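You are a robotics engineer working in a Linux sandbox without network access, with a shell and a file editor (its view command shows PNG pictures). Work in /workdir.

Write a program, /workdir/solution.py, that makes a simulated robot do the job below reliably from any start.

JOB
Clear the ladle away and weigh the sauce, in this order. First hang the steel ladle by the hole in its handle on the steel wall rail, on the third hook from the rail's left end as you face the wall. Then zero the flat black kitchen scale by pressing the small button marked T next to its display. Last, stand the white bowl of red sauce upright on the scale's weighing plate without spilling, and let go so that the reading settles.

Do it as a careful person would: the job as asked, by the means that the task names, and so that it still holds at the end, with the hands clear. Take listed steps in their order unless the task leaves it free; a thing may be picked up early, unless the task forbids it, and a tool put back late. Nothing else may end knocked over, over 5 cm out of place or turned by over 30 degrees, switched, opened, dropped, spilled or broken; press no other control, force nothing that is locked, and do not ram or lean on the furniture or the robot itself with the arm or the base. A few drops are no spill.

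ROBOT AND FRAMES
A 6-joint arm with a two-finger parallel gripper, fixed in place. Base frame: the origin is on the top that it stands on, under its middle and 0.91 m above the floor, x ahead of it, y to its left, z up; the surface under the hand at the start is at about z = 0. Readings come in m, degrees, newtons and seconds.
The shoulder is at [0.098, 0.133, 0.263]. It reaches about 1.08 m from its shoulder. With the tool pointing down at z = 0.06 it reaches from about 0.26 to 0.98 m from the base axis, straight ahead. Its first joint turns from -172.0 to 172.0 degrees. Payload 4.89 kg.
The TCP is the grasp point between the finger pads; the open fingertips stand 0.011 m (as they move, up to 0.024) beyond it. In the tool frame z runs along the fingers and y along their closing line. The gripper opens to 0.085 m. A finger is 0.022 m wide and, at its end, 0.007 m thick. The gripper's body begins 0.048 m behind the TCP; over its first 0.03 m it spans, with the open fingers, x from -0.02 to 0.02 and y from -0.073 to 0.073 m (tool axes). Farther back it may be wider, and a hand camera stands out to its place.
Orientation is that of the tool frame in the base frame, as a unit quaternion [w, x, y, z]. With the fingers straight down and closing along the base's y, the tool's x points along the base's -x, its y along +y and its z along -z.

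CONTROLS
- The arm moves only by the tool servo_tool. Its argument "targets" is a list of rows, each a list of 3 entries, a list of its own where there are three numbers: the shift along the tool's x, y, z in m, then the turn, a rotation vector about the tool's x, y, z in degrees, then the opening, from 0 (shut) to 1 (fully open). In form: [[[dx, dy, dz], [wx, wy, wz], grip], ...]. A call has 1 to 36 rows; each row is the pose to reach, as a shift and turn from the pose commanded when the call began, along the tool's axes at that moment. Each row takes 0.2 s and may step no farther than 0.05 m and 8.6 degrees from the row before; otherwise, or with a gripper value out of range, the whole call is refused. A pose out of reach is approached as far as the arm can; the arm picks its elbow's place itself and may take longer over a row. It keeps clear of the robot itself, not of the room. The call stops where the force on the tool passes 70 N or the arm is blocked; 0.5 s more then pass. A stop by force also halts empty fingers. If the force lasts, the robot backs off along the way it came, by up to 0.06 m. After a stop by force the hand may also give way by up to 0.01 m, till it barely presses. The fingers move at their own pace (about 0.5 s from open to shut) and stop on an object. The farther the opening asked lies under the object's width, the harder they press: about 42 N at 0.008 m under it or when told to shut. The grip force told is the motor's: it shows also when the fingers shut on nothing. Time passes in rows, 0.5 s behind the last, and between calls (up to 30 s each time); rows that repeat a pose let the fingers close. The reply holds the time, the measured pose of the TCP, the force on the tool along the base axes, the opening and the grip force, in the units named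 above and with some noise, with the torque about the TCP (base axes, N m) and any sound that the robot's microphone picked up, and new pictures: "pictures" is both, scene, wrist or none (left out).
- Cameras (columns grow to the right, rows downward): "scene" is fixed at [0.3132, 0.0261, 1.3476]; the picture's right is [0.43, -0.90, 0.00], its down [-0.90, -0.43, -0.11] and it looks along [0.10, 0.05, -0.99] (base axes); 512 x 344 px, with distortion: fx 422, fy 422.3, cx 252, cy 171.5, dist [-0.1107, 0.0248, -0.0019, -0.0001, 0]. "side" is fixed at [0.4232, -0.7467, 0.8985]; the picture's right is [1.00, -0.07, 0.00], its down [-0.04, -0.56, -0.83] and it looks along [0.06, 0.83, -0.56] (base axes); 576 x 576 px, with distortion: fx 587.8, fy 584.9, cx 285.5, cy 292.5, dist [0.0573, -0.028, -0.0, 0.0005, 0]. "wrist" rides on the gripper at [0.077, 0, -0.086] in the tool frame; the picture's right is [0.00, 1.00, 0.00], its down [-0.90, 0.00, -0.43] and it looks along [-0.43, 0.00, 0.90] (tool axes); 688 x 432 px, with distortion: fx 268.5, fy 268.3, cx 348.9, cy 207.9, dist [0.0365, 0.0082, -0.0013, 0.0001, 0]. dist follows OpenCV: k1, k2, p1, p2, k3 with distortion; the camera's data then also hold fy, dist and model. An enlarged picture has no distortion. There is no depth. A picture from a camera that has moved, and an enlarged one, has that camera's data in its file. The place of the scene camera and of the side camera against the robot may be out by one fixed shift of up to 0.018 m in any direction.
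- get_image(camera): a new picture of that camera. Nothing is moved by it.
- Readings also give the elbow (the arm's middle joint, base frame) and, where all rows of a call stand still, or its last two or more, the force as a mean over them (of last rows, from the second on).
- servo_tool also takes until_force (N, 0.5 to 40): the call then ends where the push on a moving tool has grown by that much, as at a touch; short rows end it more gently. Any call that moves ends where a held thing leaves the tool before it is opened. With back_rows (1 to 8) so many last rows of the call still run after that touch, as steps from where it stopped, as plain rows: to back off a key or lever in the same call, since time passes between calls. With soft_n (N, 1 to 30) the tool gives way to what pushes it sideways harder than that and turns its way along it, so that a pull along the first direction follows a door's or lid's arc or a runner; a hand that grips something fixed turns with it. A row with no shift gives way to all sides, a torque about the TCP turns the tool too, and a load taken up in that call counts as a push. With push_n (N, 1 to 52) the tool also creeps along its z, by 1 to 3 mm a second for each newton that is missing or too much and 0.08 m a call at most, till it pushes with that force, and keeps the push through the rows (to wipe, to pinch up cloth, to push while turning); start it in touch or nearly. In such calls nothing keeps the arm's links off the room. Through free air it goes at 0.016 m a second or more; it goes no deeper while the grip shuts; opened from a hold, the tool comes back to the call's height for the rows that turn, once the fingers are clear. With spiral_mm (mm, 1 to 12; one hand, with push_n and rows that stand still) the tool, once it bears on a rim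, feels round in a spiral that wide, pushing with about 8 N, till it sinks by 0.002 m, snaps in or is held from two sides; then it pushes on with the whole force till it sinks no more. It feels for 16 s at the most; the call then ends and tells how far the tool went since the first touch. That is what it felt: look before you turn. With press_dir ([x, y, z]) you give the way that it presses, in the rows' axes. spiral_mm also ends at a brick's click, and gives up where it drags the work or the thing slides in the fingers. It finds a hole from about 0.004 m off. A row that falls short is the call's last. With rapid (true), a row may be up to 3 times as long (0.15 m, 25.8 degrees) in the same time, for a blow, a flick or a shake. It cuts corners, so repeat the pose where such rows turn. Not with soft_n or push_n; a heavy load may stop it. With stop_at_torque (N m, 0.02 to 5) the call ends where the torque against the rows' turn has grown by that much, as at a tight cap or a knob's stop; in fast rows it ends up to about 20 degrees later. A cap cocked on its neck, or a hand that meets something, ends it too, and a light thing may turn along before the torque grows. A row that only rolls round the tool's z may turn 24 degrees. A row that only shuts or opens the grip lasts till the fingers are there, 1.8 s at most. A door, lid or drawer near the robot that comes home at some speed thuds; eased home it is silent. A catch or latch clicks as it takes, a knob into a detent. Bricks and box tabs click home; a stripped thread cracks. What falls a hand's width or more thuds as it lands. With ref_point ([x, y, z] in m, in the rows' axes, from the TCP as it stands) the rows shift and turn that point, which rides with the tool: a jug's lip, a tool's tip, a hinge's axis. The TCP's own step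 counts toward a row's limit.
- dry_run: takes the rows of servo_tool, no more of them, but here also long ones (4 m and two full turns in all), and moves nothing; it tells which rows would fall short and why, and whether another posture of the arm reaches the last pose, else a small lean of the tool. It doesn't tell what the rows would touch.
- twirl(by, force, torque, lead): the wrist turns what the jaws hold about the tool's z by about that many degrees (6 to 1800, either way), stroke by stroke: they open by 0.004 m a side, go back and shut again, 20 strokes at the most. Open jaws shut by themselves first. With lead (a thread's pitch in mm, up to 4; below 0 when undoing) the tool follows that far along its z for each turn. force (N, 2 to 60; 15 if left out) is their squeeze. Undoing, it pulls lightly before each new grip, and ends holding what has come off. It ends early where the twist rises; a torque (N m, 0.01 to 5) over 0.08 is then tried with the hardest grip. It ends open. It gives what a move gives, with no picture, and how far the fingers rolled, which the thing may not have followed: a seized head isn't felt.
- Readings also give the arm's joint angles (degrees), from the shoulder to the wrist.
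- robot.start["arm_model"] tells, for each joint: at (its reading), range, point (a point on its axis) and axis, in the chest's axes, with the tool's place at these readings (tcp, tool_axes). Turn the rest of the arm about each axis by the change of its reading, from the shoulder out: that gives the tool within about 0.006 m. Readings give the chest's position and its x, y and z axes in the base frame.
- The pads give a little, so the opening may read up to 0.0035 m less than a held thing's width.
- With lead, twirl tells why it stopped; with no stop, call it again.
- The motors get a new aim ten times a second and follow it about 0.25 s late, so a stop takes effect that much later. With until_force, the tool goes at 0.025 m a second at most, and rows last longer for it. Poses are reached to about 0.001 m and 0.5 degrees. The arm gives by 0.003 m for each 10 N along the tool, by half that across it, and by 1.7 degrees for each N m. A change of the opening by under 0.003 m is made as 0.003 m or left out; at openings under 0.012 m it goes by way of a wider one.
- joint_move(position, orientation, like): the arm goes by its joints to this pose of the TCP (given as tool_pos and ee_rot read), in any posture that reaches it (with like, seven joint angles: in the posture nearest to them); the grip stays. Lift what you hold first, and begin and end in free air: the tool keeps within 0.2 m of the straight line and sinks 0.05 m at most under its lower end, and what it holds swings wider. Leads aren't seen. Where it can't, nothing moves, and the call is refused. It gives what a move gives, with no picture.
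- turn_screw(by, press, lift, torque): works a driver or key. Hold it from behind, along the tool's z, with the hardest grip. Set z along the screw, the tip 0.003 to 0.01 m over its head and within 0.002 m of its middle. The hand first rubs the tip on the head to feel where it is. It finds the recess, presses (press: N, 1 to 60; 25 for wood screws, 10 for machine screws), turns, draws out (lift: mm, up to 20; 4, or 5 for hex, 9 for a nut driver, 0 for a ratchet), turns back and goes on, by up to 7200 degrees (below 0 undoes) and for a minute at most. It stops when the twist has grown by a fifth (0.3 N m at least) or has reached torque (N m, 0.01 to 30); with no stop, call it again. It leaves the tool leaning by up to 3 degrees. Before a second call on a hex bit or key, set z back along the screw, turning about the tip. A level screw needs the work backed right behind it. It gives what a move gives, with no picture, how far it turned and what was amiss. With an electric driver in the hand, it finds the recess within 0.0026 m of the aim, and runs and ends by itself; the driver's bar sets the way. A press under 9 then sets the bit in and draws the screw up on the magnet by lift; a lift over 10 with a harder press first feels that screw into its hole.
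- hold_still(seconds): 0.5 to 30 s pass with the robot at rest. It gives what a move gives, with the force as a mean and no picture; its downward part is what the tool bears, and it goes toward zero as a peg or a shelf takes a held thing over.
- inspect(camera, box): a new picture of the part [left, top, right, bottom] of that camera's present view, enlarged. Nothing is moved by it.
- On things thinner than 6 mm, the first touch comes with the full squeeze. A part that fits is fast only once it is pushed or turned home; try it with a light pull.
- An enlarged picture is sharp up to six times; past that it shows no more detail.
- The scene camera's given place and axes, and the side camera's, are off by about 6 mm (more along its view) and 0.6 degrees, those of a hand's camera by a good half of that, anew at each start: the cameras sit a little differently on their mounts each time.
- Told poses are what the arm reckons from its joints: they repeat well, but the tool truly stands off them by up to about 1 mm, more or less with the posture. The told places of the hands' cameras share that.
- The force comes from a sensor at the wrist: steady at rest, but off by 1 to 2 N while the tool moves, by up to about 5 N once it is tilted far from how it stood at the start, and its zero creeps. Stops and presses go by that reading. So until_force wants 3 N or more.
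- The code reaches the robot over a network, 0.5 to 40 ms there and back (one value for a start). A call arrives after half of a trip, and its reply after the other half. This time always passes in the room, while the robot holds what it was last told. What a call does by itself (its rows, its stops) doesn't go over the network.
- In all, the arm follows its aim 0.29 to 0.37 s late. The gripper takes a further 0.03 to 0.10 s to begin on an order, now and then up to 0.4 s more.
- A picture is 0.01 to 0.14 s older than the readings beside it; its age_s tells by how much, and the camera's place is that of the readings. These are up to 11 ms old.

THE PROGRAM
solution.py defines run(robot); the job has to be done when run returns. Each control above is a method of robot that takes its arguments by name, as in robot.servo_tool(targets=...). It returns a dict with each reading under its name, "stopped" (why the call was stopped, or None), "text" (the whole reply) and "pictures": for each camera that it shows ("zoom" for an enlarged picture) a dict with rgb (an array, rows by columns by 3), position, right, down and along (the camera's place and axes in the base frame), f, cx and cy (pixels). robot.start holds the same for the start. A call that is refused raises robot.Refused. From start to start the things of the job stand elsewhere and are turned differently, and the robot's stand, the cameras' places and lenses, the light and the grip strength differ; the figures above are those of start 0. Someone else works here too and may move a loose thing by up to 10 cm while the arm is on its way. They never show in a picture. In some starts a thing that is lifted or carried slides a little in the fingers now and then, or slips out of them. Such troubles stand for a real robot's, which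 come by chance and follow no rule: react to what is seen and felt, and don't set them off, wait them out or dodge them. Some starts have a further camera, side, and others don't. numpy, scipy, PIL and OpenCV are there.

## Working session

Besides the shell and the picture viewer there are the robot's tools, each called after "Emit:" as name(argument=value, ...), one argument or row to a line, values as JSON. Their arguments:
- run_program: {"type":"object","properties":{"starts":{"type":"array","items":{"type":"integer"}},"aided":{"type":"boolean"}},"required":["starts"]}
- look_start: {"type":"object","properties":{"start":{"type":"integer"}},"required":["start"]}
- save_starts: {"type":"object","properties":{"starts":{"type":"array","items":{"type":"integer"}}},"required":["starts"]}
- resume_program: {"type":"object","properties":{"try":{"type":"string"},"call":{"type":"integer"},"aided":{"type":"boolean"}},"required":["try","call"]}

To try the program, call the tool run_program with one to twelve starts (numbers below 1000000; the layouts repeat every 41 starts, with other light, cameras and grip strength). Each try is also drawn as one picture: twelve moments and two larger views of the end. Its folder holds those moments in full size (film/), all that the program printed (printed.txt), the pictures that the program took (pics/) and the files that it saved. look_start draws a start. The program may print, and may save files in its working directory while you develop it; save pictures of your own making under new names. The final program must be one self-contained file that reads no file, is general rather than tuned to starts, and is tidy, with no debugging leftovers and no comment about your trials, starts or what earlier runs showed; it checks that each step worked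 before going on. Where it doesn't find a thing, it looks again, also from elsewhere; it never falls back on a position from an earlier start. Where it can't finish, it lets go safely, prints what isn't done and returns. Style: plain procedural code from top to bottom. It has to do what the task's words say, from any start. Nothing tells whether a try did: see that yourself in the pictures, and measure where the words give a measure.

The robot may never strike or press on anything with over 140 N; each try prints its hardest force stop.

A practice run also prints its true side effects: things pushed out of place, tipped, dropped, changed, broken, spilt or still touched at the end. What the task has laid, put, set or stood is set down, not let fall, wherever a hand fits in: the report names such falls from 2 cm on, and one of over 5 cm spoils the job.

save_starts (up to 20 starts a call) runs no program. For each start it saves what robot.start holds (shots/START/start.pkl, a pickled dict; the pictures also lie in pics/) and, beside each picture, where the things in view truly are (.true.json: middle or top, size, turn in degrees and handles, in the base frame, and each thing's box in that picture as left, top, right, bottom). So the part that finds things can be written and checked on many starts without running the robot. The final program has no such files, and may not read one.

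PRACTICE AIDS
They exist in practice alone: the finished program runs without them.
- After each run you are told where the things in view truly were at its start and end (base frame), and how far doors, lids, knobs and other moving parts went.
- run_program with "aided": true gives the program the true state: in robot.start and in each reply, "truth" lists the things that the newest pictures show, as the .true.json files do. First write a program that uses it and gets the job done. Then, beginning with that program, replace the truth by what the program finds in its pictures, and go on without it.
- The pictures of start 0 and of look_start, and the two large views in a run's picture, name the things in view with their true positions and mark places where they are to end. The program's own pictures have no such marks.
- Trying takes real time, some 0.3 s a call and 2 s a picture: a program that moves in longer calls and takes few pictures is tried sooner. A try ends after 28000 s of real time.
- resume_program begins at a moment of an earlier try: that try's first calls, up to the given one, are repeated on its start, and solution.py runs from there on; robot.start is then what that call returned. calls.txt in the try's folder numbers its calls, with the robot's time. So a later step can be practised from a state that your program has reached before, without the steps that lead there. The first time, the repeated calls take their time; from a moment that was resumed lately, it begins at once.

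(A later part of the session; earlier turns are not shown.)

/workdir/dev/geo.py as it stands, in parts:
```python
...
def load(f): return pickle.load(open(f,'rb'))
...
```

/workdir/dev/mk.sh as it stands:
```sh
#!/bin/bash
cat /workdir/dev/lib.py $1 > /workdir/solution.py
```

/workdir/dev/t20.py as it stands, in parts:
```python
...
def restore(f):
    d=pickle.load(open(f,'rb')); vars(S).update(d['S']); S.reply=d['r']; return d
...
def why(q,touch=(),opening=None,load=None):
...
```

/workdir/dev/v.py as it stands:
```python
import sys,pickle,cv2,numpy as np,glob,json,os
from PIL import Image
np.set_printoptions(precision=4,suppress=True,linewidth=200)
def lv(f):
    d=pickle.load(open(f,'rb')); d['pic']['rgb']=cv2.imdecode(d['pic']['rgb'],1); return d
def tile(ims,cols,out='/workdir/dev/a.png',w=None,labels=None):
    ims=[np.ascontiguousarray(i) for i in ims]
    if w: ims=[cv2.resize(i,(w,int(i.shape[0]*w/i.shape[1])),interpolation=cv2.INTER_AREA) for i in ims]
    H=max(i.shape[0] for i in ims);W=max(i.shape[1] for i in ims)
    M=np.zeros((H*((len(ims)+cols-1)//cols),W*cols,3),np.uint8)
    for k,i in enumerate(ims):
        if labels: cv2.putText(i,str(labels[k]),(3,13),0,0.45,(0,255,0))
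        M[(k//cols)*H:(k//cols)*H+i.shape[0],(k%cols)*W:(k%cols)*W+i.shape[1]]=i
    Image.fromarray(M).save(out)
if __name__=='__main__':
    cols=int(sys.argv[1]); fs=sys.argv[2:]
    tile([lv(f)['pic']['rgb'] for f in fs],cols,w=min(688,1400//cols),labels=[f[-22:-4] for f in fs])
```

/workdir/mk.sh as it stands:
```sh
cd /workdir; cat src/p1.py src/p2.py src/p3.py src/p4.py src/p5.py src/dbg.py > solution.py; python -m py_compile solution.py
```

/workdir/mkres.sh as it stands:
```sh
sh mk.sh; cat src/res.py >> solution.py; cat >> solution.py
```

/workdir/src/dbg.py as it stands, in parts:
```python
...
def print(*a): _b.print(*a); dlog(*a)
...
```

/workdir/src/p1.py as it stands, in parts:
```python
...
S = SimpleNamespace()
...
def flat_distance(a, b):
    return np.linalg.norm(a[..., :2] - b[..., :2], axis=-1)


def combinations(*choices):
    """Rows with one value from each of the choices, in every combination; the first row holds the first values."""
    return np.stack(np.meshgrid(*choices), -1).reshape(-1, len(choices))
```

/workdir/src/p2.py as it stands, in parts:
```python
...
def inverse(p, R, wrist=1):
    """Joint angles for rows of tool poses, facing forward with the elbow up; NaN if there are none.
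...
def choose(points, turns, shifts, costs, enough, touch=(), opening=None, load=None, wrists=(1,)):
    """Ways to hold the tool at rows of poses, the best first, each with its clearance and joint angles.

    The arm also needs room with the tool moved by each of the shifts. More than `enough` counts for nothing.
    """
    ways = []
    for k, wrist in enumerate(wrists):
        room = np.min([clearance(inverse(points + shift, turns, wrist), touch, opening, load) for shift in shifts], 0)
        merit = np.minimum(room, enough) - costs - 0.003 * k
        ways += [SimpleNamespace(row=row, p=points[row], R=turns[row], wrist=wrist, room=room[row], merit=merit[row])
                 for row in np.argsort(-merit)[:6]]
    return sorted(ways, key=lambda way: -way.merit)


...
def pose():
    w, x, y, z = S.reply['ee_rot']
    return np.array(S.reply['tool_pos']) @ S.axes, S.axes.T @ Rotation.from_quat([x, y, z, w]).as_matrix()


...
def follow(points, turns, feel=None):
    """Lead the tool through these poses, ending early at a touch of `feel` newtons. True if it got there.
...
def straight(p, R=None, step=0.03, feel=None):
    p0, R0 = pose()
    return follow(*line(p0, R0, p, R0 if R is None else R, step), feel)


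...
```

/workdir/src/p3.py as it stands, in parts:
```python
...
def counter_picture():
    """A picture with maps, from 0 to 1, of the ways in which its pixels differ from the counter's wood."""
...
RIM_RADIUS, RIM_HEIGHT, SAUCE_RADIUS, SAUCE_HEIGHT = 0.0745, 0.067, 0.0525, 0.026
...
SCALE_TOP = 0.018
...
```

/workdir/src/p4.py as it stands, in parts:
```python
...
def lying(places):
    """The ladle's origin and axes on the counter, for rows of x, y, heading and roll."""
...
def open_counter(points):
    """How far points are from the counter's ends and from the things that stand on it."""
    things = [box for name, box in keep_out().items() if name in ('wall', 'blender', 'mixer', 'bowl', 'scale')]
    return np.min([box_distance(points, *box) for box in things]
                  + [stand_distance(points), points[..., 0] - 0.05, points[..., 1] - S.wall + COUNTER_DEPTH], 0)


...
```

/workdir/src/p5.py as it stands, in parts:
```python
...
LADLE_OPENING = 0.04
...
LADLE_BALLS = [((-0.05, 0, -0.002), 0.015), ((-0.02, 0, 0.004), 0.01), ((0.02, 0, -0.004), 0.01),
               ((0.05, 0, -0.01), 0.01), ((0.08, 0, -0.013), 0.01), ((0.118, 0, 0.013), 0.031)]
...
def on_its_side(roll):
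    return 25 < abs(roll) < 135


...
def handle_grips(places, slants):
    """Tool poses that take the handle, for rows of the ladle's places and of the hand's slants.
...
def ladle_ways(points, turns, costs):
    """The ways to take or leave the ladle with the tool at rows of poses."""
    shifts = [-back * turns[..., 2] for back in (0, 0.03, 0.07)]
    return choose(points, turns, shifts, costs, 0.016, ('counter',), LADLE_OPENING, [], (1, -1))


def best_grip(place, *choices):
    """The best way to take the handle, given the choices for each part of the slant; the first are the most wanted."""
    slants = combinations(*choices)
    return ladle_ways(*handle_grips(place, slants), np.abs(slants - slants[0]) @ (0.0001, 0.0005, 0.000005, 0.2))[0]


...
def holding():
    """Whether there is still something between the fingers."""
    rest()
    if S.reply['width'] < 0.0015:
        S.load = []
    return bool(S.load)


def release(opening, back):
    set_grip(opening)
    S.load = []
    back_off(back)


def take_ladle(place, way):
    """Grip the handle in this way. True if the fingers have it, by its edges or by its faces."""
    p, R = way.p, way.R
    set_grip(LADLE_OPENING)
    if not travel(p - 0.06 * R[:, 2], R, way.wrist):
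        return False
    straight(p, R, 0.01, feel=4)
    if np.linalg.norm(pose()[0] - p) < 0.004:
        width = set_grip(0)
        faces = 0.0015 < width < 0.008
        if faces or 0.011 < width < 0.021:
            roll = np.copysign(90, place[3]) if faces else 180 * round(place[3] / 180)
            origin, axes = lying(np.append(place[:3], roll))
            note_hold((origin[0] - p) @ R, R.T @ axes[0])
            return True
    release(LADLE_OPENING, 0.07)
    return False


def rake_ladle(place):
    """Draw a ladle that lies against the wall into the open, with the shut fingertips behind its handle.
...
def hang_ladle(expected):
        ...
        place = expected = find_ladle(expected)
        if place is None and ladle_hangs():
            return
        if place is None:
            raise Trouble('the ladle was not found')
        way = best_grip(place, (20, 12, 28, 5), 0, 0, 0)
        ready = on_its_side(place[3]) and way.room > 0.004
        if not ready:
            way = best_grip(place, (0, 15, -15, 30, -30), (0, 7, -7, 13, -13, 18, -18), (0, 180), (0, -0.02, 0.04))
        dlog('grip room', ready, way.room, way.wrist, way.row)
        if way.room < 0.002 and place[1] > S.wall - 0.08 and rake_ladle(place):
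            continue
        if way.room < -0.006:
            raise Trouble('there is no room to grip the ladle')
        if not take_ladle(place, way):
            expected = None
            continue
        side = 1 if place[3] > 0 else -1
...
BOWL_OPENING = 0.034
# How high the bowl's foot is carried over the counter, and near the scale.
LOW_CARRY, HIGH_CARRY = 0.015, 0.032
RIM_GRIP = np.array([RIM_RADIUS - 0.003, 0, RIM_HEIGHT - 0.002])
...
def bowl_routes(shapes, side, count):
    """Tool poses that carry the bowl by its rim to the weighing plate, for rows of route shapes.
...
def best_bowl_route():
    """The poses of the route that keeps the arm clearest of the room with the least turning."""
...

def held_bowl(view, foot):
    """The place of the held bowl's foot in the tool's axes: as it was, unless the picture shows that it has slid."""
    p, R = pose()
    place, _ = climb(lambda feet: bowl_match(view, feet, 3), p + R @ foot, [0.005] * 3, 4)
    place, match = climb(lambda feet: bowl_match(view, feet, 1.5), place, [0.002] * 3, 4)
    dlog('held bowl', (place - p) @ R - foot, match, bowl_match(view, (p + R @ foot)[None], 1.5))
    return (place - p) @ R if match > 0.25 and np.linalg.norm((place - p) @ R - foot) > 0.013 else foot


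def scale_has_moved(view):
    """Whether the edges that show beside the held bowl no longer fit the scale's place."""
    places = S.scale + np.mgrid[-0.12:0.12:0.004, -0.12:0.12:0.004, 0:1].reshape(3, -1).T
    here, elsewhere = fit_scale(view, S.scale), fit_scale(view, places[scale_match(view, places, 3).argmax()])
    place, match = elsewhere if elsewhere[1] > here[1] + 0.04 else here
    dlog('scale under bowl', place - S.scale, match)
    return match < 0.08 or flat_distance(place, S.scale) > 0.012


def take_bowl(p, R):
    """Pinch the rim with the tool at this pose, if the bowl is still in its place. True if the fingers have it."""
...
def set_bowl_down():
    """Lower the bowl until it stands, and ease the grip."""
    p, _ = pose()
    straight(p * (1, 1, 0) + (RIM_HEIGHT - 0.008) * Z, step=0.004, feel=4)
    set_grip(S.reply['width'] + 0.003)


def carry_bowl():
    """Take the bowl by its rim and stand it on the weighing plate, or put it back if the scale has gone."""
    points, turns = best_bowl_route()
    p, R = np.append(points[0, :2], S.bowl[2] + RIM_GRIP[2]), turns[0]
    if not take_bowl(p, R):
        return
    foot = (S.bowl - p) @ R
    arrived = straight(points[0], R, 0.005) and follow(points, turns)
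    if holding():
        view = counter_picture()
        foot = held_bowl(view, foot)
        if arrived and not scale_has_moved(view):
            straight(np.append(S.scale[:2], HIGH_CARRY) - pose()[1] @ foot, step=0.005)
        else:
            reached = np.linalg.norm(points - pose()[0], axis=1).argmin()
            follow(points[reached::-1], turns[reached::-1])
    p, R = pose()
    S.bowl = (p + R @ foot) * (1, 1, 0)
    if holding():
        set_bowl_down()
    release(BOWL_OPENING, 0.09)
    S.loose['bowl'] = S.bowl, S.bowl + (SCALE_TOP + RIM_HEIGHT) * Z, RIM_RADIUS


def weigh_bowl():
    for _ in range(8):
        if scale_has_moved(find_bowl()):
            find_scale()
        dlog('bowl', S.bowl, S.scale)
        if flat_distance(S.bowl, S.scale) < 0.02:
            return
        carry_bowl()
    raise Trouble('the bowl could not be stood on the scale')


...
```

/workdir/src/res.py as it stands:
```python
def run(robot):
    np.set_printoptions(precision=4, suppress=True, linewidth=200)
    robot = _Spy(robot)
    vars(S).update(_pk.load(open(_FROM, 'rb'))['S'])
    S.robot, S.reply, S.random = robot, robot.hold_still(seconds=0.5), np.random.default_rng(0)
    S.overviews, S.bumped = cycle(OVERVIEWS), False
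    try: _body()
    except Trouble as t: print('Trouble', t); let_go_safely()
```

View /workdir/runs/038_start121/film.png

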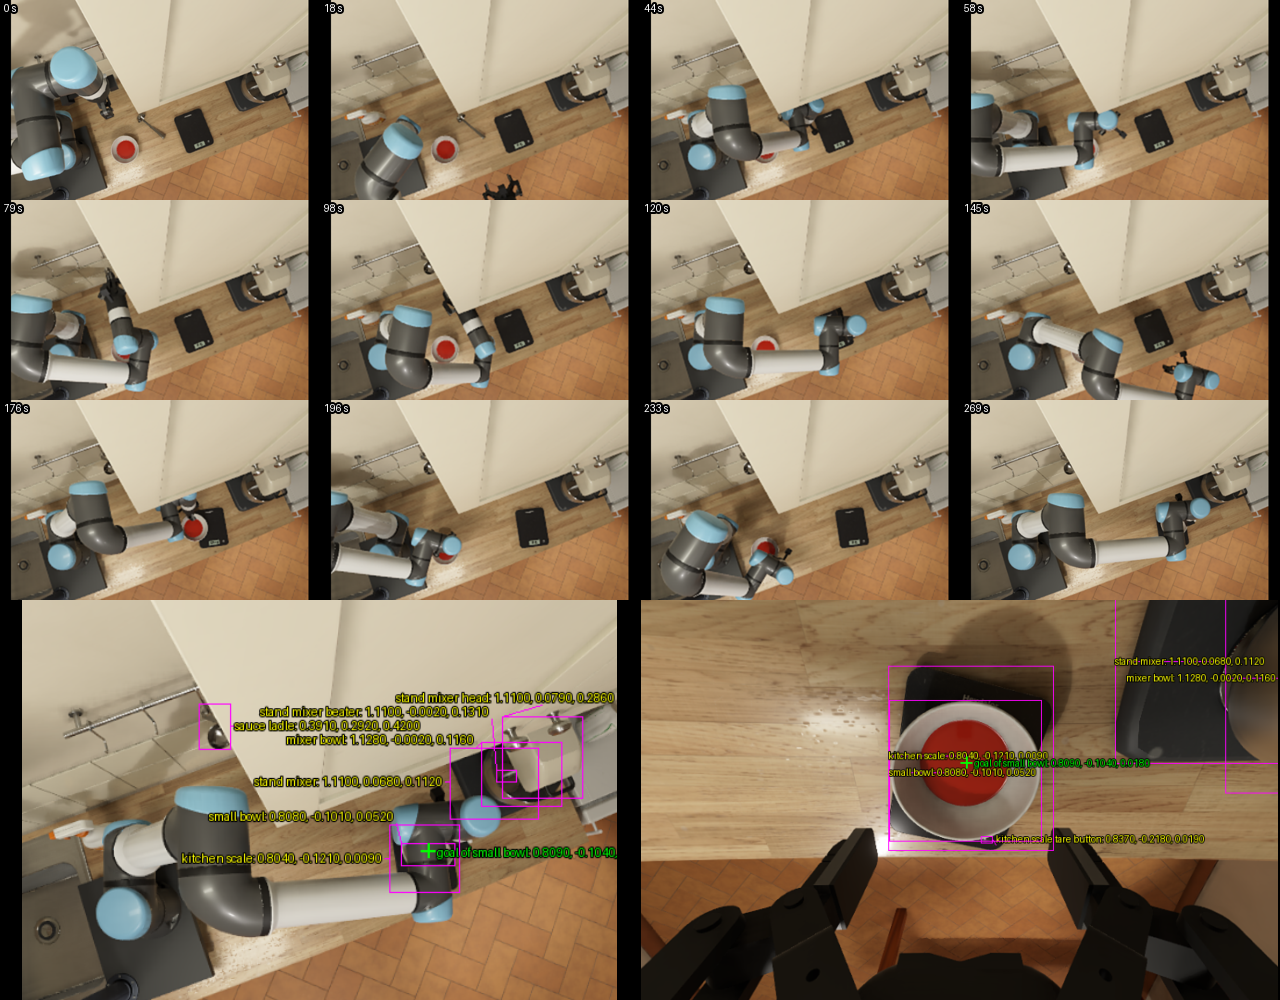

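```bash
cd /workdir; for f in runs/0[23]*/log.txt; do grep -A7 "^bowl again" $f | grep "^  servo\|^held" | awk -v f=$f 'BEGIN{printf "%s ", substr(f,6,12)} /servo/{for(i=1;i<=NF;i++) if($i=="w") printf "%.1f ", $(i+1)*1000} /^held/{printf "%s | ", $0} END{print ""}'; done | grep "[0-9] " | grep held | cut -c1-200 | sed 's/\(0\.[0-9][0-9]\)[0-9]\{8,\}/\1/g' | tail -50; cd dev; python v.py 2 ../runs/038_start121/v15.pkl ../runs/038_start121/v16.pkl ../runs/038_start121/v17.pkl ../runs/038_start121/v24.pkl
```

```text
021_start42/ 34.6 10.3 10.3 held bowl [ 0.0012 -0.0014  0.0009] 0.45 | 10.3 
021_start44/ 34.4 10.8 10.1 held bowl [0.0012 0.0057 0.0072] 0.48 | 10.1 
021_start46/ 34.1 12.0 12.0 held bowl [0.0006 0.0015 0.0019] 0.41 | 12.0 
024_start0/l 34.1 10.3 10.3 held bowl [0.0017 0.0031 0.0008] 0.45 | 10.3 
024_start33/ 34.4 12.1 12.1 held bowl [ 0.0005 -0.0028  0.0022] 0.47 | 12.4 
025_start1/l 33.7 11.2 11.2 held bowl [ 0.0009 -0.0021  0.0028] 0.46 | 11.2 
025_start12/ 34.0 11.5 11.5 held bowl [ 0.0013 -0.0075  0.0064] 0.47 | 12.0 
025_start2/l 33.5 12.2 11.9 held bowl [-0.0002  0.0028  0.0018] 0.46 | 11.9 
025_start33/ 34.4 12.1 12.1 held bowl [-0.0004 -0.0024  0.0025] 0.45 | 12.1 
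026_start27/ 33.4 10.3 10.3 held bowl [0.0022 0.0023 0.0013] 0.48 | 10.3 
026_start3/l 34.0 10.8 10.8 held bowl [-0.0028  0.0066  0.0062] 0.46 | 10.0 
026_start33/ 34.0 12.1 12.1 held bowl [ 0.0015  0.003  -0.0035] 0.45 | 12.1 
026_start4/l 34.0 10.4 9.9 held bowl [-0.0008  0.0026  0.0028] 0.47 | 10.4 
026_start5/l 34.3 12.0 12.0 held bowl [-0.0015  0.0017  0.0006] 0.38 | 12.0 
027_start10/ 34.0 10.3 10.3 10.3 held bowl [ 0.0012 -0.0025 -0.001 ] 0.47 [0.4115] | 
027_start11/ 34.5 11.6 11.6 11.6 held bowl [ 0.001  -0.0045 -0.0038] 0.45 [0.4263] | 
027_start13/ 34.1 12.1 12.1 12.1 held bowl [ 0.0019 -0.006  -0.0083] 0.44 [0.3312] | 
027_start6/l 34.0 12.5 12.0 12.0 held bowl [ 0.0019 -0.0073  0.0042] 0.47 [0.3146] | 
027_start8/l 34.6 12.5 12.2 12.5 held bowl [ 0.0024 -0.0061 -0.0054] 0.44 [0.361] | 
028_start14/ 34.0 11.5 11.5 11.1 held bowl [-0.0007  0.0081  0.0076] 0.44 [0.3851] | 
028_start16/ 34.1 10.8 10.8 10.3 held bowl [ 0.0016 -0.0047 -0.0012] 0.46 [0.3077] | 
032_start26/ 34.4 12.1 12.1 12.1 held bowl [ 0.0016  0.0024 -0.0033] 0.42 [0.3803] | 
032_start36/ 34.0 11.5 11.5 10.4 held bowl [ 0.0013 -0.0051 -0.0018] 0.42 [0.2635] | 
032_start66/ 34.6 12.5 12.2 12.2 held bowl [ 0.002  -0.0028 -0.0035] 0.48 [0.3651] | 
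032_start72/ 34.5 12.0 12.0 12.0 held bowl [ 0.0029 -0.0036 -0.0073] 0.45 [0.2809] | 
037_start102 34.0 11.3 11.3 10.3 held bowl [ 0.0014  0.0001 -0.0005] 0.42 [0.3839] | 
037_start104 33.6 11.6 11.6 11.6 held bowl [ 0.0006 -0.0001  0.0011] 0.46 [0.4107] | 
037_start106 34.6 10.3 10.3 10.3 held bowl [0.0009 0.0066 0.0038] 0.43 [0.2964] | 
037_start137 34.0 12.1 12.1 12.1 held bowl [-0.0005  0.0035  0.0052] 0.46 [0.3535] | 
037_start142 33.8 10.4 10.1 10.4 held bowl [ 0.0026 -0.0043 -0.0042] 0.43 [0.4018] | 
037_start144 34.0 12.0 12.0 12.0 held bowl [ 0.0023 -0.0053 -0.0038] 0.44 [0.3506] | 
037_start149 34.4 11.2 11.2 11.2 held bowl [ 0.0006 -0.0012  0.0013] 0.40 [0.3754] | 
037_start150 34.0 11.6 11.6 11.6 held bowl [ 0.002  -0.0031 -0.0034] 0.45 [0.3752] | 
037_start22/ 34.0 11.6 11.6 11.6 held bowl [0.     0.0001 0.0014] 0.45 [0.4045] | 
038_start115 34.6 12.5 12.2 12.2 held bowl [ 0.0028  0.0036 -0.0039] 0.47 [0.3688] | 
038_start121 33.5 10.9 13.3 3.5 held bowl [ 0.0012 -0.0012  0.0149] 0.35 [0.2184] | 34.3 12.1 12.1 12.1 12.1 
038_start122 34.0 12.0 12.0 12.0 held bowl [ 0.0021  0.0037 -0.0034] 0.41 [0.3754] | 
038_start149 33.6 11.6 11.6 10.4 held bowl [0.0014 0.0019 0.0037] 0.46 [0.3333] | 
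038_start155 34.0 10.4 10.4 10.4 held bowl [ 0.003   0.0044 -0.0044] 0.41 [0.3427] | 
038_start35/ 34.1 12.0 12.0 12.0 held bowl [ 0.0013 -0.002  -0.0018] 0.47 [0.4297] | 
038_start37/ 33.6 10.9 10.9 9.5 held bowl [ 0.0008  0.0064 -0.0047] 0.44 [0.3704] | 
038_start38/ 34.4 10.4 10.4 10.4 held bowl [-0.0019  0.01    0.011 ] 0.46 [0.3308] | 
```

View /workdir/dev/a.png

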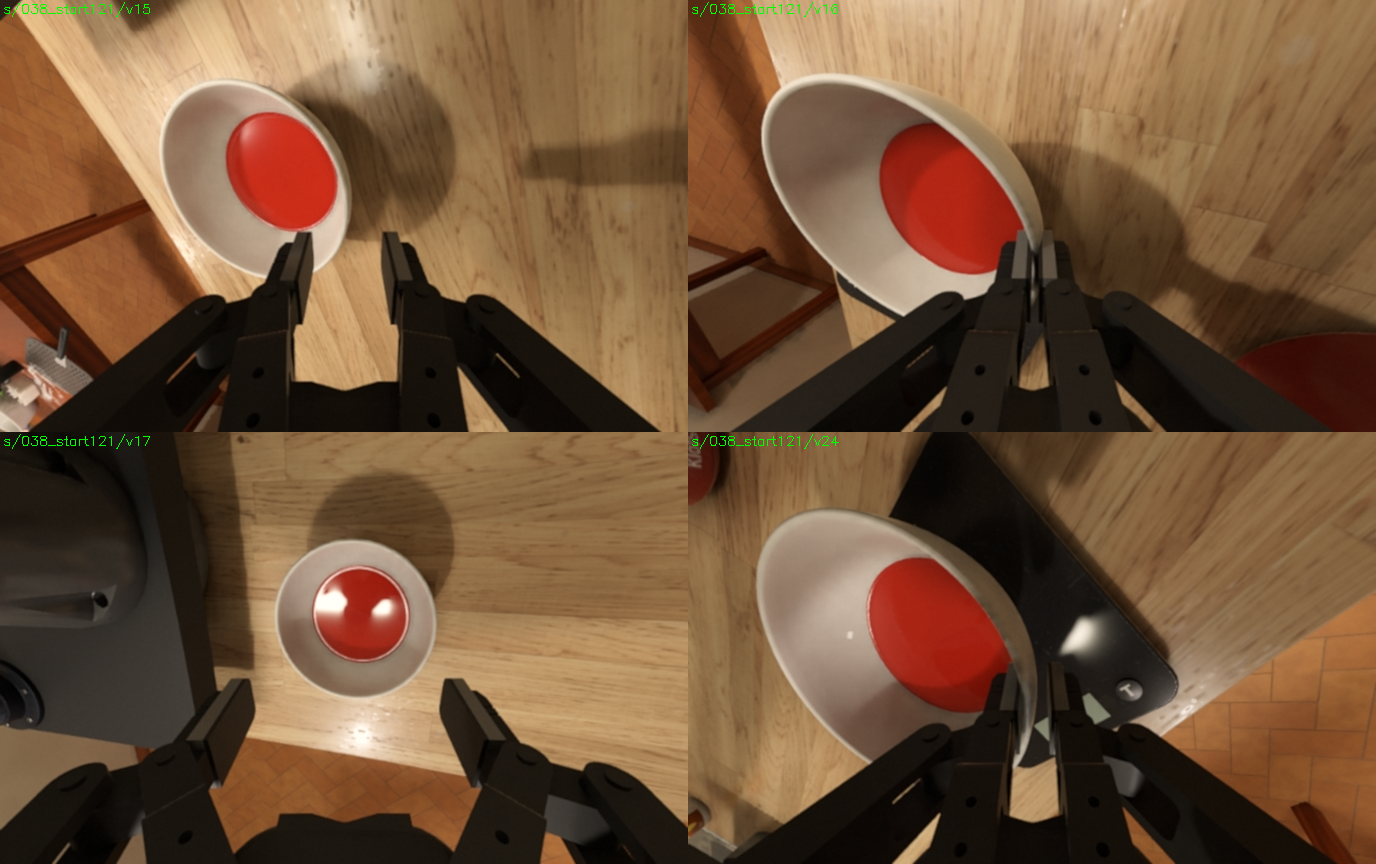

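```bash
cd /workdir; cut -c1-200 runs/038_start112/log.txt | grep -v "  hold_" | sed -n '9,200p'
```

```text
  servo t=17 [ 0.499 -0.21   0.385] [-54  13   0  85  62  67  28] w 0.0851 F [0.1, 1.8, -0.3]  
  servo t=20 [0.435 0.043 0.247] [-30  -9   0 129 102  67  57] w 0.0851 F [0.5, 0.4, 0.9]  
  pic 4 survey>overview>counter_picture
  servo t=24 [0.435 0.043 0.247] [-31  -9   0 129 102  67  57] w 0.0851 F [0.4, 0.7, 0.8]  
  servo t=27 [ 0.708 -0.175  0.305] [-37  31   0  72  83  60  46] w 0.0851 F [-0.3, 1.9, 0.0]  
  pic 5 survey>overview>counter_picture
  servo t=32 [ 0.708 -0.175  0.306] [-37  31   0  72  83  60  46] w 0.0851 F [-0.2, 1.8, -0.1]  
  servo t=40 [0.587 0.119 0.191] [  -2   15    0  112  128   90 -142] w 0.0851 F [1.0, -0.4, 0.4]  
  pic 6 find_ladle>look_at>counter_picture
ladle [  0.6102   0.094  140.4451   3.3212] 0.6239433001362515
grip room False 0.04698318339073686 1 0
  servo t=45 [0.587 0.119 0.191] [  -2   15    0  112  128   90 -142] w 0.0407 F [0.9, -0.6, 0.5]  
  servo t=46 [0.61  0.094 0.087] [  -4   28    0  114  142   90 -145] w 0.0407 F [-0.2, 0.9, 0.8]  
  servo t=50 [0.611 0.094 0.026] [  -4   36    0  115  150   90 -145] w 0.0407 F [0.1, -0.3, 0.6]  
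  servo t=51 [0.611 0.094 0.026] [  -4   36    0  115  150   90 -144] w 0.0161 F [-0.1, -0.6, 0.7]  
  servo t=54 [0.606 0.088 0.039] [ -17   36    0  129  176   62 -155] w 0.0161 F [1.1, 0.9, -1.3]  
  servo t=56 [0.606 0.089 0.033] [ -17   37    0  129  178   62 -154] w 0.0161 F [0.9, 1.3, -0.1]  
  servo t=58 [0.606 0.089 0.033] [ -17   37    0  129  178   62 -154] w 0.0396 F [1.1, 1.4, 0.4]  
  servo t=60 [0.583 0.062 0.093] [ -21   25    0  133  168   62 -159] w 0.0396 F [1.7, 0.8, -0.3]  
  servo t=62 [0.583 0.062 0.093] [ -21   25    0  133  168   62 -159] w 0.0851 F [1.0, 0.9, -0.5]  
  servo t=64 [0.587 0.11  0.186] [  -3   16    0  113  129   90 -143] w 0.0851 F [0.4, 0.0, 0.3]  
  pic 7 find_ladle>look_at>counter_picture
ladle [  0.609    0.0873 142.0143 -56.1865] 0.5523374874728157
grip room True 0.03535095227225048 1 0
  servo t=68 [0.588 0.11  0.186] [  -3   16    0  113  129   90 -143] w 0.0405 F [0.4, -0.3, 0.5]  
  servo t=70 [0.63  0.072 0.085] [ -10   34    0   99  116   81 -154] w 0.0405 F [-0.9, 0.1, 0.8]  
  servo t=73 [0.613 0.084 0.03 ] [ -10   39    0  103  124   80 -153] w 0.0405 F [-0.6, 0.4, 0.9]  
  servo t=75 [0.613 0.084 0.03 ] [ -10   39    0  103  124   80 -153] w 0.0037 F [-1.0, 0.0, 0.4]  
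  servo t=77 [0.613 0.084 0.08 ] [ -10   34    0  102  118   80 -153] w 0.0037 F [-0.9, 0.2, -1.0]  
  pic 8 hang_ladle
curl [ 0.0546 -0.0113 -0.0032 16.3661 10.6124] 0.44830887380642465 [ 0.2617 -0.2782 -0.4507]
  servo t=79 [0.613 0.084 0.13 ] [ -10   29    0  100  111   80 -153] w 0.0037 F [-0.6, 0.5, -1.1]  
hang room 0.01125297200357378 1 4
  servo t=85 [0.405 0.211 0.34 ] [-19   0   0 117  58  42 -20] w 0.0 F [-1.0, 2.5, -0.5] stopped in row 27: the held thing left the tool; the commanded pose is now the measured one ['heard: thud']
  servo t=88 [0.405 0.211 0.34 ] [-19   0   0 117  58  42 -20] w 0.0851 F [-1.2, 2.5, -0.5]  
  servo t=92 [0.443 0.208 0.189] [ 11   2   0 128 131  90 -14] w 0.0851 F [-0.8, 0.0, 0.6]  
  pic 9 find_ladle>look_at>counter_picture
ladle [  0.5115  -0.0067 -11.5826  32.872 ] 0.2515751263541722
  servo t=96 [0.443 0.208 0.189] [ 11   2   0 128 131  90 -14] w 0.0851 F [-0.9, -0.3, 0.6]  
  servo t=101 [0.614 0.028 0.306] [-25  14   0  98  92  59  60] w 0.0851 F [-0.3, 2.2, -0.2]  
  pic 10 find_ladle>overview>counter_picture
ladle far [  0.0712   0.2532 -62.3056 133.0397] 0.3195419382434429
  servo t=105 [0.614 0.028 0.306] [-25  14   0  98  92  59  60] w 0.0851 F [-0.5, 2.3, 0.0]  
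  servo t=108 [ 0.4   -0.152  0.295] [-49  -5   0 114  88  84  42] w 0.0851 F [-0.3, 0.8, -0.1]  
  pic 11 find_ladle>overview>counter_picture
ladle far [  0.3087  -0.0259 178.7404 -16.3732] 0.27748566139152053
  servo t=112 [ 0.4   -0.152  0.295] [-49  -5   0 114  88  84  42] w 0.0851 F [-0.5, 0.4, -0.3]  
  servo t=114 [ 0.364 -0.007  0.342] [-41 -13   0 116  67  76  50] w 0.0851 F [-0.4, 0.7, 0.1]  
  pic 12 find_ladle>overview>counter_picture
ladle far [  0.1298   0.2625 -88.3575 179.6554] 0.38698329439395174
  servo t=118 [ 0.364 -0.007  0.341] [-41 -13   0 116  67  76  50] w 0.0851 F [-0.2, 0.8, 0.3]  
  servo t=121 [0.204 0.187 0.181] [ -2 -24   0 147  96  76  83] w 0.0851 F [-0.8, -0.1, 0.3]  
  pic 13 find_ladle>look_at>counter_picture
ladle [   0.1309    0.2538  -87.5205 -166.0576] 0.5206530912357369
grip room False -0.020273588860250026 -1 17
Not done: hanging the ladle, zeroing the scale, weighing the bowl (there is no room to grip the ladle).
```

View /workdir/runs/038_start112/film.png

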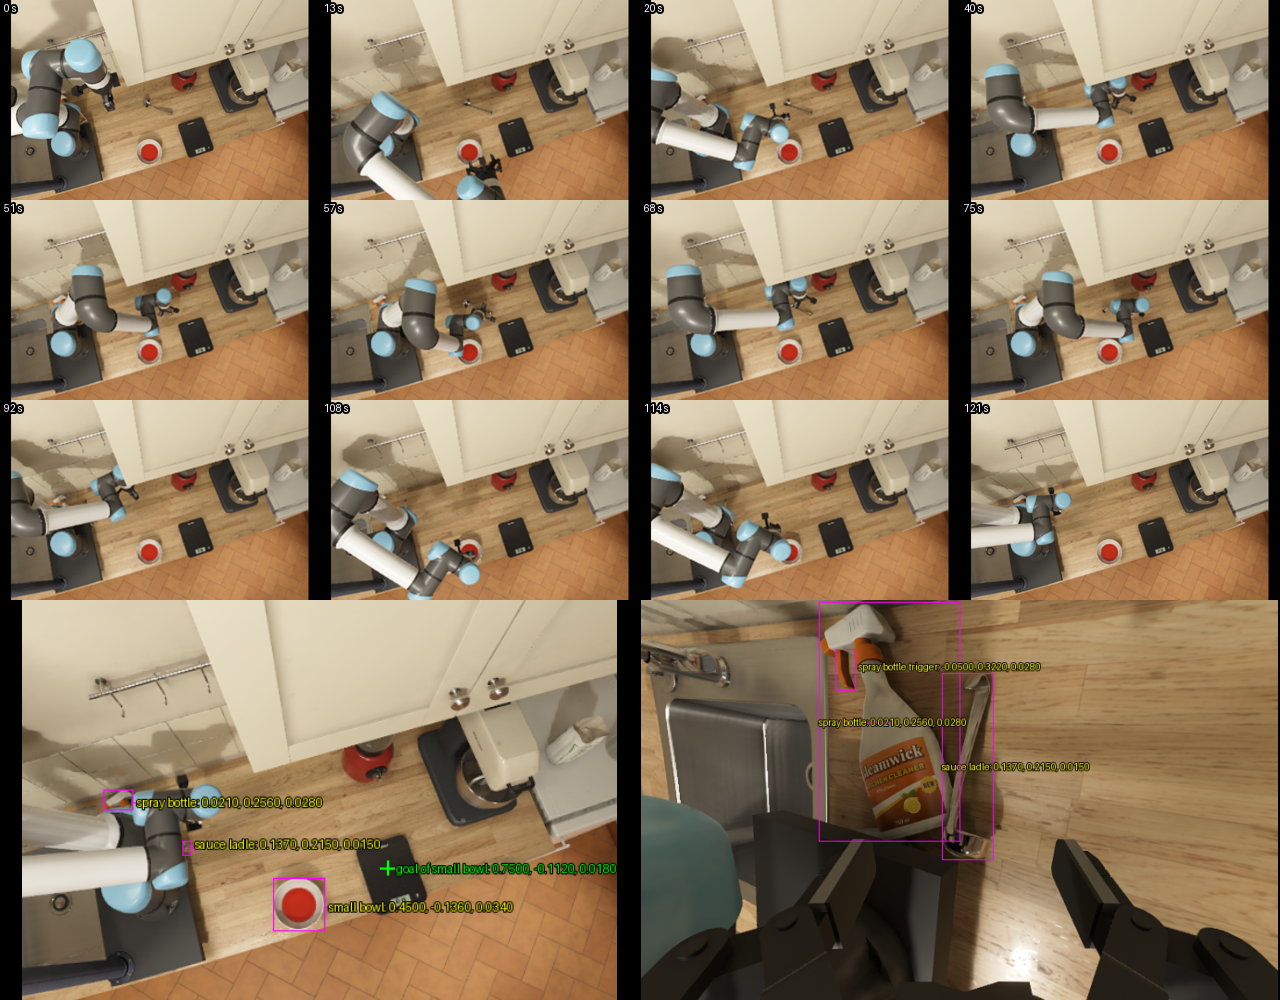

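```bash
cd /workdir; ls runs/038_start112/film | head -30; python - <<'E'
import glob,cv2,numpy as np
fs=sorted(glob.glob('runs/038_start112/film/*'))
ims=[cv2.imread(f) for f in fs]
print([i.shape for i in ims][:3])
ims=[cv2.resize(i[100:260,20:220],None,fx=1.7,fy=1.7,interpolation=cv2.INTER_CUBIC) for i in ims[:12]]
cv2.imwrite('dev/a.png',np.vstack([np.hstack(ims[k:k+4]) for k in (0,4,8)]))
E
grep -l "spray bottle\"" shots/*/pics/*.true.json | head -3; python - <<'E'
import json,glob
for f in sorted(glob.glob('/workdir/shots/*/pics/*scene*.true.json')):
    d=json.load(open(f)); d=d if isinstance(d,list) else d.get('things',d)
    for t in d:
        if t['name']=='spray bottle': print(f.split('/')[3], t.get('centre'), t.get('size'), end=' | ')
E
```

```text
00_0s.png
01_13s.png
02_20s.png
03_40s.png
04_51s.png
05_57s.png
06_68s.png
07_75s.png
08_92s.png
09_108s.png
10_114s.png
11_121s.png
[(400, 640, 3), (400, 640, 3), (400, 640, 3)]
```

View /workdir/dev/a.png

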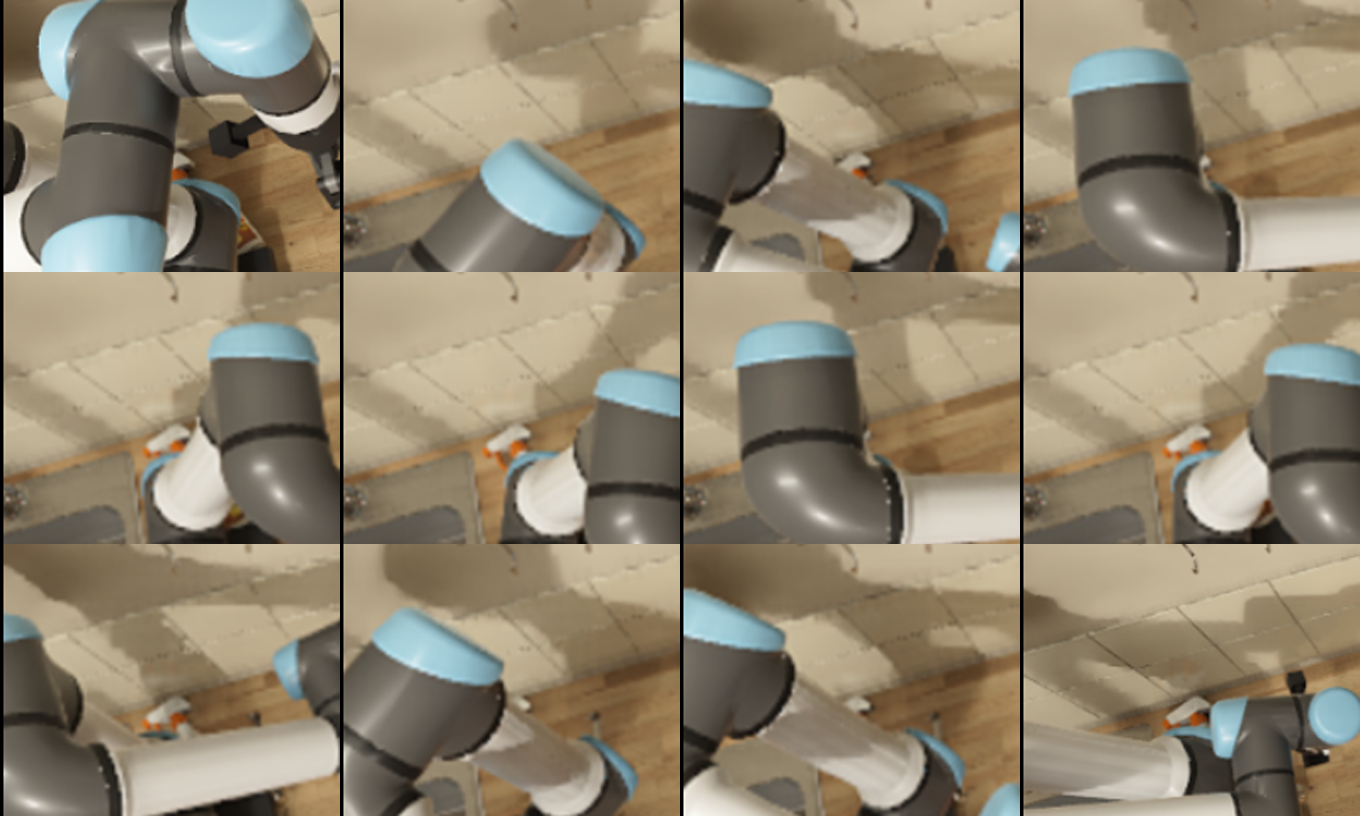

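```bash
cd /workdir/dev; cat > t52.py <<'E'
from t20 import *
d=restore('/workdir/runs/038_start112/v13.pkl'); S.load=[]
place=np.array([0.1309,0.2538,-87.5205,-166.0576])
ko=keep_out
for mode in ('as is','no bottles'):
    if mode!='as is':
        def keep_out():
            b=ko(); b.pop('bottles'); return b
        exec("pass")
    for ch in [((0, 15, -15, 30, -30), (0, 7, -7, 13, -13, 18, -18), (0, 180), (0, -0.02, 0.04)),((0, 15, -15, 30, -30,45,-45), (0, 13, -13, 25, -25,40,-40), (0, 180), (0, -0.02, -0.04,0.04))]:
        w=best_grip(place,*ch); print(mode,round(w.room,3),w.wrist,combinations(*ch)[w.row],[why(inverse(w.p-b*w.R[:,2],w.R,w.wrist),('counter',),LADLE_OPENING,[]) for b in (0,0.07)])
E
python t52.py; cd ..; python - <<'E'
import re,glob,numpy as np
# where ladles were found after a fall
for f in sorted(glob.glob('runs/0[23]*/log.txt')):
    L=open(f).read().split('\n'); pend=None
    for l in L:
        if 'left the tool' in l or 'FORCED' in l:
            m=re.search(r'\[(.*?)\]',l); pend=np.array(m[1].split(),float) if m else pend
        if l.startswith('ladle [') : last=np.array(re.search(r'\[(.*?)\]',l)[1].split(),float)
        if l.startswith('grip room') and pend is not None:
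            if pend[2]>0.15: print(f[5:17],pend,'->',last.round(2),'moved',(last[:2]-pend[:2]).round(2),l.split()[3][:6])
            pend=None
E
```

```text
as is -0.02 -1 [-15.     0.   180.     0.04] ['-0.020 stand/hand', '-0.018 self/']
as is -0.001 -1 [-30. -40.   0.   0.] ['-0.001 bottles/finger', '0.012 cupboard/elbow']
no bottles -0.02 -1 [-15.     0.   180.     0.04] ['-0.020 stand/hand', '-0.018 self/']
no bottles -0.001 -1 [-30. -40.   0.   0.] ['-0.001 bottles/finger', '0.012 cupboard/elbow']
025_start25/ [0.353 0.228 0.486] -> [   0.46    0.33 -175.02 -106.3 ] moved [0.1 0.1] -0.014
028_start16/ [0.402 0.274 0.486] -> [   0.43    0.37 -127.24   44.66] moved [0.03 0.1 ] 0.0157
028_start16/ [0.396 0.3   0.479] -> [   0.53    0.37 -166.39   58.15] moved [0.13 0.07] 0.0161
028_start16/ [0.368 0.231 0.172] -> [  0.32   0.19  89.85 -62.02] moved [-0.05 -0.04] 0.0391
031_start25/ [0.506 0.112 0.239] -> [  0.51   0.21 -54.01 -69.26] moved [0.01 0.1 ] 0.0137
032_start9/l [0.392 0.198 0.476] -> [   0.51    0.23 -140.61  -59.45] moved [0.12 0.04] 0.0078
036_start25/ [0.427 0.167 0.156] -> [  0.56   0.2  -69.67 -89.28] moved [0.14 0.04] 0.0109
037_start102 [0.446 0.208 0.233] -> [  0.4    0.27  -5.1  -90.63] moved [-0.05  0.06] 0.0199
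037_start106 [0.397 0.249 0.491] -> [   0.36    0.32  -87.73 -161.45] moved [-0.04  0.08] 0.0157
037_start146 [0.389 0.199 0.393] -> [  0.47   0.24 -89.09 -60.19] moved [0.08 0.05] 0.0315
037_start149 [0.354 0.204 0.483] -> [ 0.5   0.17 11.4  39.12] moved [ 0.14 -0.04] 0.0358
038_start112 [0.405 0.211 0.34 ] -> [ 1.3000e-01  2.5000e-01 -8.7520e+01 -1.6606e+02] moved [-0.27  0.04] -0.020
038_start130 [0.368 0.175 0.338] -> [ 0.21  0.3  11.04 25.02] moved [-0.16  0.12] -0.016
038_start149 [0.296 0.206 0.389] -> [   0.21    0.26 -109.1    40.42] moved [-0.08  0.05] 0.0143
038_start149 [0.349 0.199 0.486] -> [   0.42    0.19 -126.91   47.99] moved [ 0.07 -0.01] 0.0240
038_start38/ [0.341 0.343 0.45 ] -> [   0.3     0.42  -86.77 -125.86] moved [-0.04  0.07] 0.0389
```

```bash
cd /workdir; python - <<'E'
p=open('src/p2.py').read()
p=p.replace('''    The arm also needs room with the tool moved by each of the shifts. More than `enough` counts for nothing.
''','''    The arm also needs room with the tool moved by each of the shifts. More than `enough` counts for nothing,
    and a lack of room counts threefold.
''').replace("merit = np.minimum(room, enough) - costs - 0.003 * k","merit = np.minimum(np.minimum(room, enough), 3 * room) - costs - 0.003 * k")
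open('src/p2.py','w').write(p)
E
cd dev; cat > t53.py <<'E'
from t20 import *
import time
rng=np.random.default_rng(int(sys.argv[1]))
OLD=((0, 15, -15, 30, -30), (0, 7, -7, 13, -13, 18, -18), (0, 180), (0, -0.02, 0.04))
NEW=((0, 15, -15, 30, -30, 45, -45), (0, 7, -7, 13, -13, 18, -18, 28, -28, 40, -40), (0, 180), (0, -0.02, 0.04))
class Stop(Exception): pass
def set_grip(o): raise Stop
def dlog(*a):
    global last; last=a
res=[]
for f in sorted(glob.glob('/workdir/runs/03[78]_start*/v06.pkl'))[int(sys.argv[1])::2]:
    restore(f); S.load=[]
    n=0
    while n<25:
        place=np.array([S.hook[0]+rng.normal(0,0.14),S.wall-0.11+rng.normal(0,0.08),rng.uniform(-180,180),rng.choice([0,55,-55,60,-60,90,-90,130,-130,170])])
        p,R=lying(place); balls=p+np.array([c for c,_ in LADLE_BALLS])@R[0].T; rad=np.array([r for _,r in LADLE_BALLS])
        if (open_counter(balls*(1,1,0.3))-0.8*rad).min()<0: continue
        n+=1
        a=best_grip(place,(20, 12, 28, 5),0,0,0).room
        if on_its_side(place[3]) and a>0.004: res.append((1,1,0)); continue
        o=best_grip(place,*OLD).room
        if o>0.002: res.append((1,1,0)); continue
        t=time.time(); w=best_grip(place,*NEW); t=time.time()-t
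        rk=False
        if place[1]>S.wall-0.08:
            try: rake_ladle(place)
            except Stop: rk=last[1]>=0
        res.append((o>-0.006 or rk,w.room>-0.006 or rk,rk))
        if not res[-1][0]: print(f[14:-8],(place-[S.hook[0],S.wall,0,0]).round(2),'old %.3f new %.3f'%(o,w.room),combinations(*NEW)[w.row],why(inverse(w.p,w.R,w.wrist),('counter',),LADLE_OPENING,[]),'%.1fs'%t)
print(len(res),np.mean(res,0))
E
(OMP_NUM_THREADS=1 python t53.py 0 > o0.txt & OMP_NUM_THREADS=1 python t53.py 1 > o1.txt; wait); cat o0.txt o1.txt
```

```text
Traceback (most recent call last):
  File "/workdir/dev/t53.py", line 26, in <module>
    try: rake_ladle(place)
         ~~~~~~~~~~^^^^^^^
  File "p5", line 240, in rake_ladle
NameError: name 'dlog' is not defined
Traceback (most recent call last):
  File "/workdir/dev/t53.py", line 26, in <module>
    try: rake_ladle(place)
         ~~~~~~~~~~^^^^^^^
  File "p5", line 240, in rake_ladle
NameError: name 'dlog' is not defined
```

```bash
cd /workdir/dev; sed -i 's/^res=\[\]/import h; h.dlog=dlog; h.set_grip=set_grip; res=[]/' t53.py; (OMP_NUM_THREADS=1 python t53.py 0 > o0.txt & OMP_NUM_THREADS=1 python t53.py 1 > o1.txt; wait); cat o0.txt o1.txt
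```

```text
038_start155 [ -0.24  -0.1  -59.7    0.  ] old -0.007 new 0.004 [-45.   -28.     0.     0.04] 0.004 bottles/finger 0.4s
038_start29 [ -0.24  -0.15 -11.7   90.  ] old -0.014 new -0.005 [-45.   -28.     0.     0.04] -0.005 bottles/finger 0.5s
038_start29 [ -0.24  -0.11 -61.91 -55.  ] old -0.009 new 0.007 [-45.   -40.     0.     0.04] 0.007 bottles/finger 0.5s
275 [0.9891 1.     0.0073]
037_start22 [ -0.28  -0.15 -40.6   90.  ] old -0.008 new 0.006 [-45.   -28.   180.     0.04] 0.006 bottles/finger 0.4s
038_start149 [ -0.23  -0.17  23.72 130.  ] old -0.017 new 0.002 [-45.  40.   0.   0.] 0.002 bottles/finger 0.4s
038_start17 [  0.35  -0.24 141.26 130.  ] old -0.007 new 0.002 [ 45.   -28.   180.    -0.02] 0.002 blender/finger 0.5s
275 [0.9891 1.     0.0073]
```

```bash
cd /workdir; python - <<'E'
p=open('src/p5.py').read()
def rep(a,b):
    global p
    assert p.count(a)==1,(p.count(a),a); p=p.replace(a,b)
rep('''    return ladle_ways(*handle_grips(place, slants), np.abs(slants - slants[0]) @ (0.0001, 0.0005, 0.000005, 0.2))[0]
''','''    way = ladle_ways(*handle_grips(place, slants), np.abs(slants - slants[0]) @ (0.0001, 0.0005, 0.000005, 0.2))[0]
    way.lean = slants[way.row, 1]
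    return way
''')
rep('''            roll = np.copysign(90, place[3]) if faces else 180 * round(place[3] / 180)
''','''            roll = way.lean + (np.copysign(90, place[3] - way.lean) if faces else 180 * round((place[3] - way.lean) / 180))
''')
rep('''            way = best_grip(place, (0, 15, -15, 30, -30), (0, 7, -7, 13, -13, 18, -18), (0, 180), (0, -0.02, 0.04))
''','''            way = best_grip(place, (0, 15, -15, 30, -30, 45, -45), (0, 7, -7, 13, -13, 18, -18, 28, -28, 40, -40),
                            (0, 180), (0, -0.02, 0.04))
''')
rep("dlog('grip room', ready, way.room, way.wrist, way.row)","dlog('grip room', ready, way.room, way.wrist, way.row, way.lean)")
rep("LOW_CARRY, HIGH_CARRY = 0.015, 0.032","LOW_CARRY, HIGH_CARRY = 0.02, 0.042")
a=p.index("def held_bowl("); b=p.index("def scale_has_moved"); p=p[:a]+p[b:]
a=p.index("def carry_bowl():"); b=p.index("def weigh_bowl")
p=p[:a]+'''def carry_along(points, turns):
    """Lead the held bowl on through these poses, rising over whatever it touches. True if it got there."""
    for lift in (0, 0.012, 0.024):
        reached = max(flat_distance(points, pose()[0]).argmin() - 1, 0)
        straight(points[reached] + lift * Z, turns[reached], 0.005)
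        arrived = follow(points[reached:] + lift * Z, turns[reached:], feel=3.5)
        if not holding() or arrived:
            return bool(S.load)
    return False


def carry_bowl():
    """Take the bowl by its rim and stand it on the weighing plate, or put it back if the scale has gone."""
    points, turns = best_bowl_route()
    p, R = np.append(points[0, :2], S.bowl[2] + RIM_GRIP[2]), turns[0]
    if not take_bowl(p, R):
        return
    foot = (S.bowl - p) @ R
    if (not carry_along(points, turns) or scale_has_moved(counter_picture())) and holding():
        carry_along(points[::-1], turns[::-1])
    p, R = pose()
    S.bowl = (p + R @ foot) * (1, 1, 0)
    if holding():
        set_bowl_down()
    release(BOWL_OPENING, 0.09)
    S.loose['bowl'] = S.bowl, S.bowl + (SCALE_TOP + RIM_HEIGHT) * Z, RIM_RADIUS


'''+p[b:]
open('src/p5.py','w').write(p)
E
grep -n "get_image\|hold_still" runs/038_start112/calls.txt | tail -4; grep -n "get_image" runs/038_start121/calls.txt | sed -n 13,15p; cat src/e11.py
```

```text
44:44 101.0 s get_image
47:47 108.1 s get_image
50:50 114.3 s get_image
53:53 121.1 s get_image
70:70 148.5 s get_image
73:73 153.4 s get_image
76:76 161.0 s get_image
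def run(robot):
    S.robot, S.reply, S.random = robot, robot.start, np.random.default_rng(0)
    S.axes, S.camera_shift, S.grip = np.eye(3), np.zeros(3), 1.0
    S.hook = S.bowl = S.scale = S.wood = None
    S.load, S.loose, S.wrist = [], {}, 1
    find_wall()
    for q in ((160,-71,94,49,108,153),(145,-51,57,103,103,133),(158,-8,18,190,90,165),(150,-2,14,190,90,165),(142,-2,14,190,90,165),(135,-2,14,190,90,165),(125,-2,14,190,90,165),(100,-2,14,190,90,165)):
        ok=glide(np.array(q,float)); print(q,ok,joints(),S.reply['force'],S.reply['stopped'],[l for l in S.reply['text'].split('\n') if 'short' in l or 'heard' in l])
        if not ok: break
```

```bash
cd /workdir; sh mkres.sh <<'E'
_FROM='/workdir/runs/038_start121/v14.pkl'
def _body():
    S.grip=1.0
    points, turns = [poses[0] for poses in bowl_routes(np.array([69.9657, 28.6834, 0.6356, 0.0005]), 1, 35)]
    global best_bowl_route
    keep=best_bowl_route; best_bowl_route=lambda: (points, turns)
    carry_bowl(); best_bowl_route=keep
    weigh_bowl(); print('done')
E
```

```text
(no output)
```

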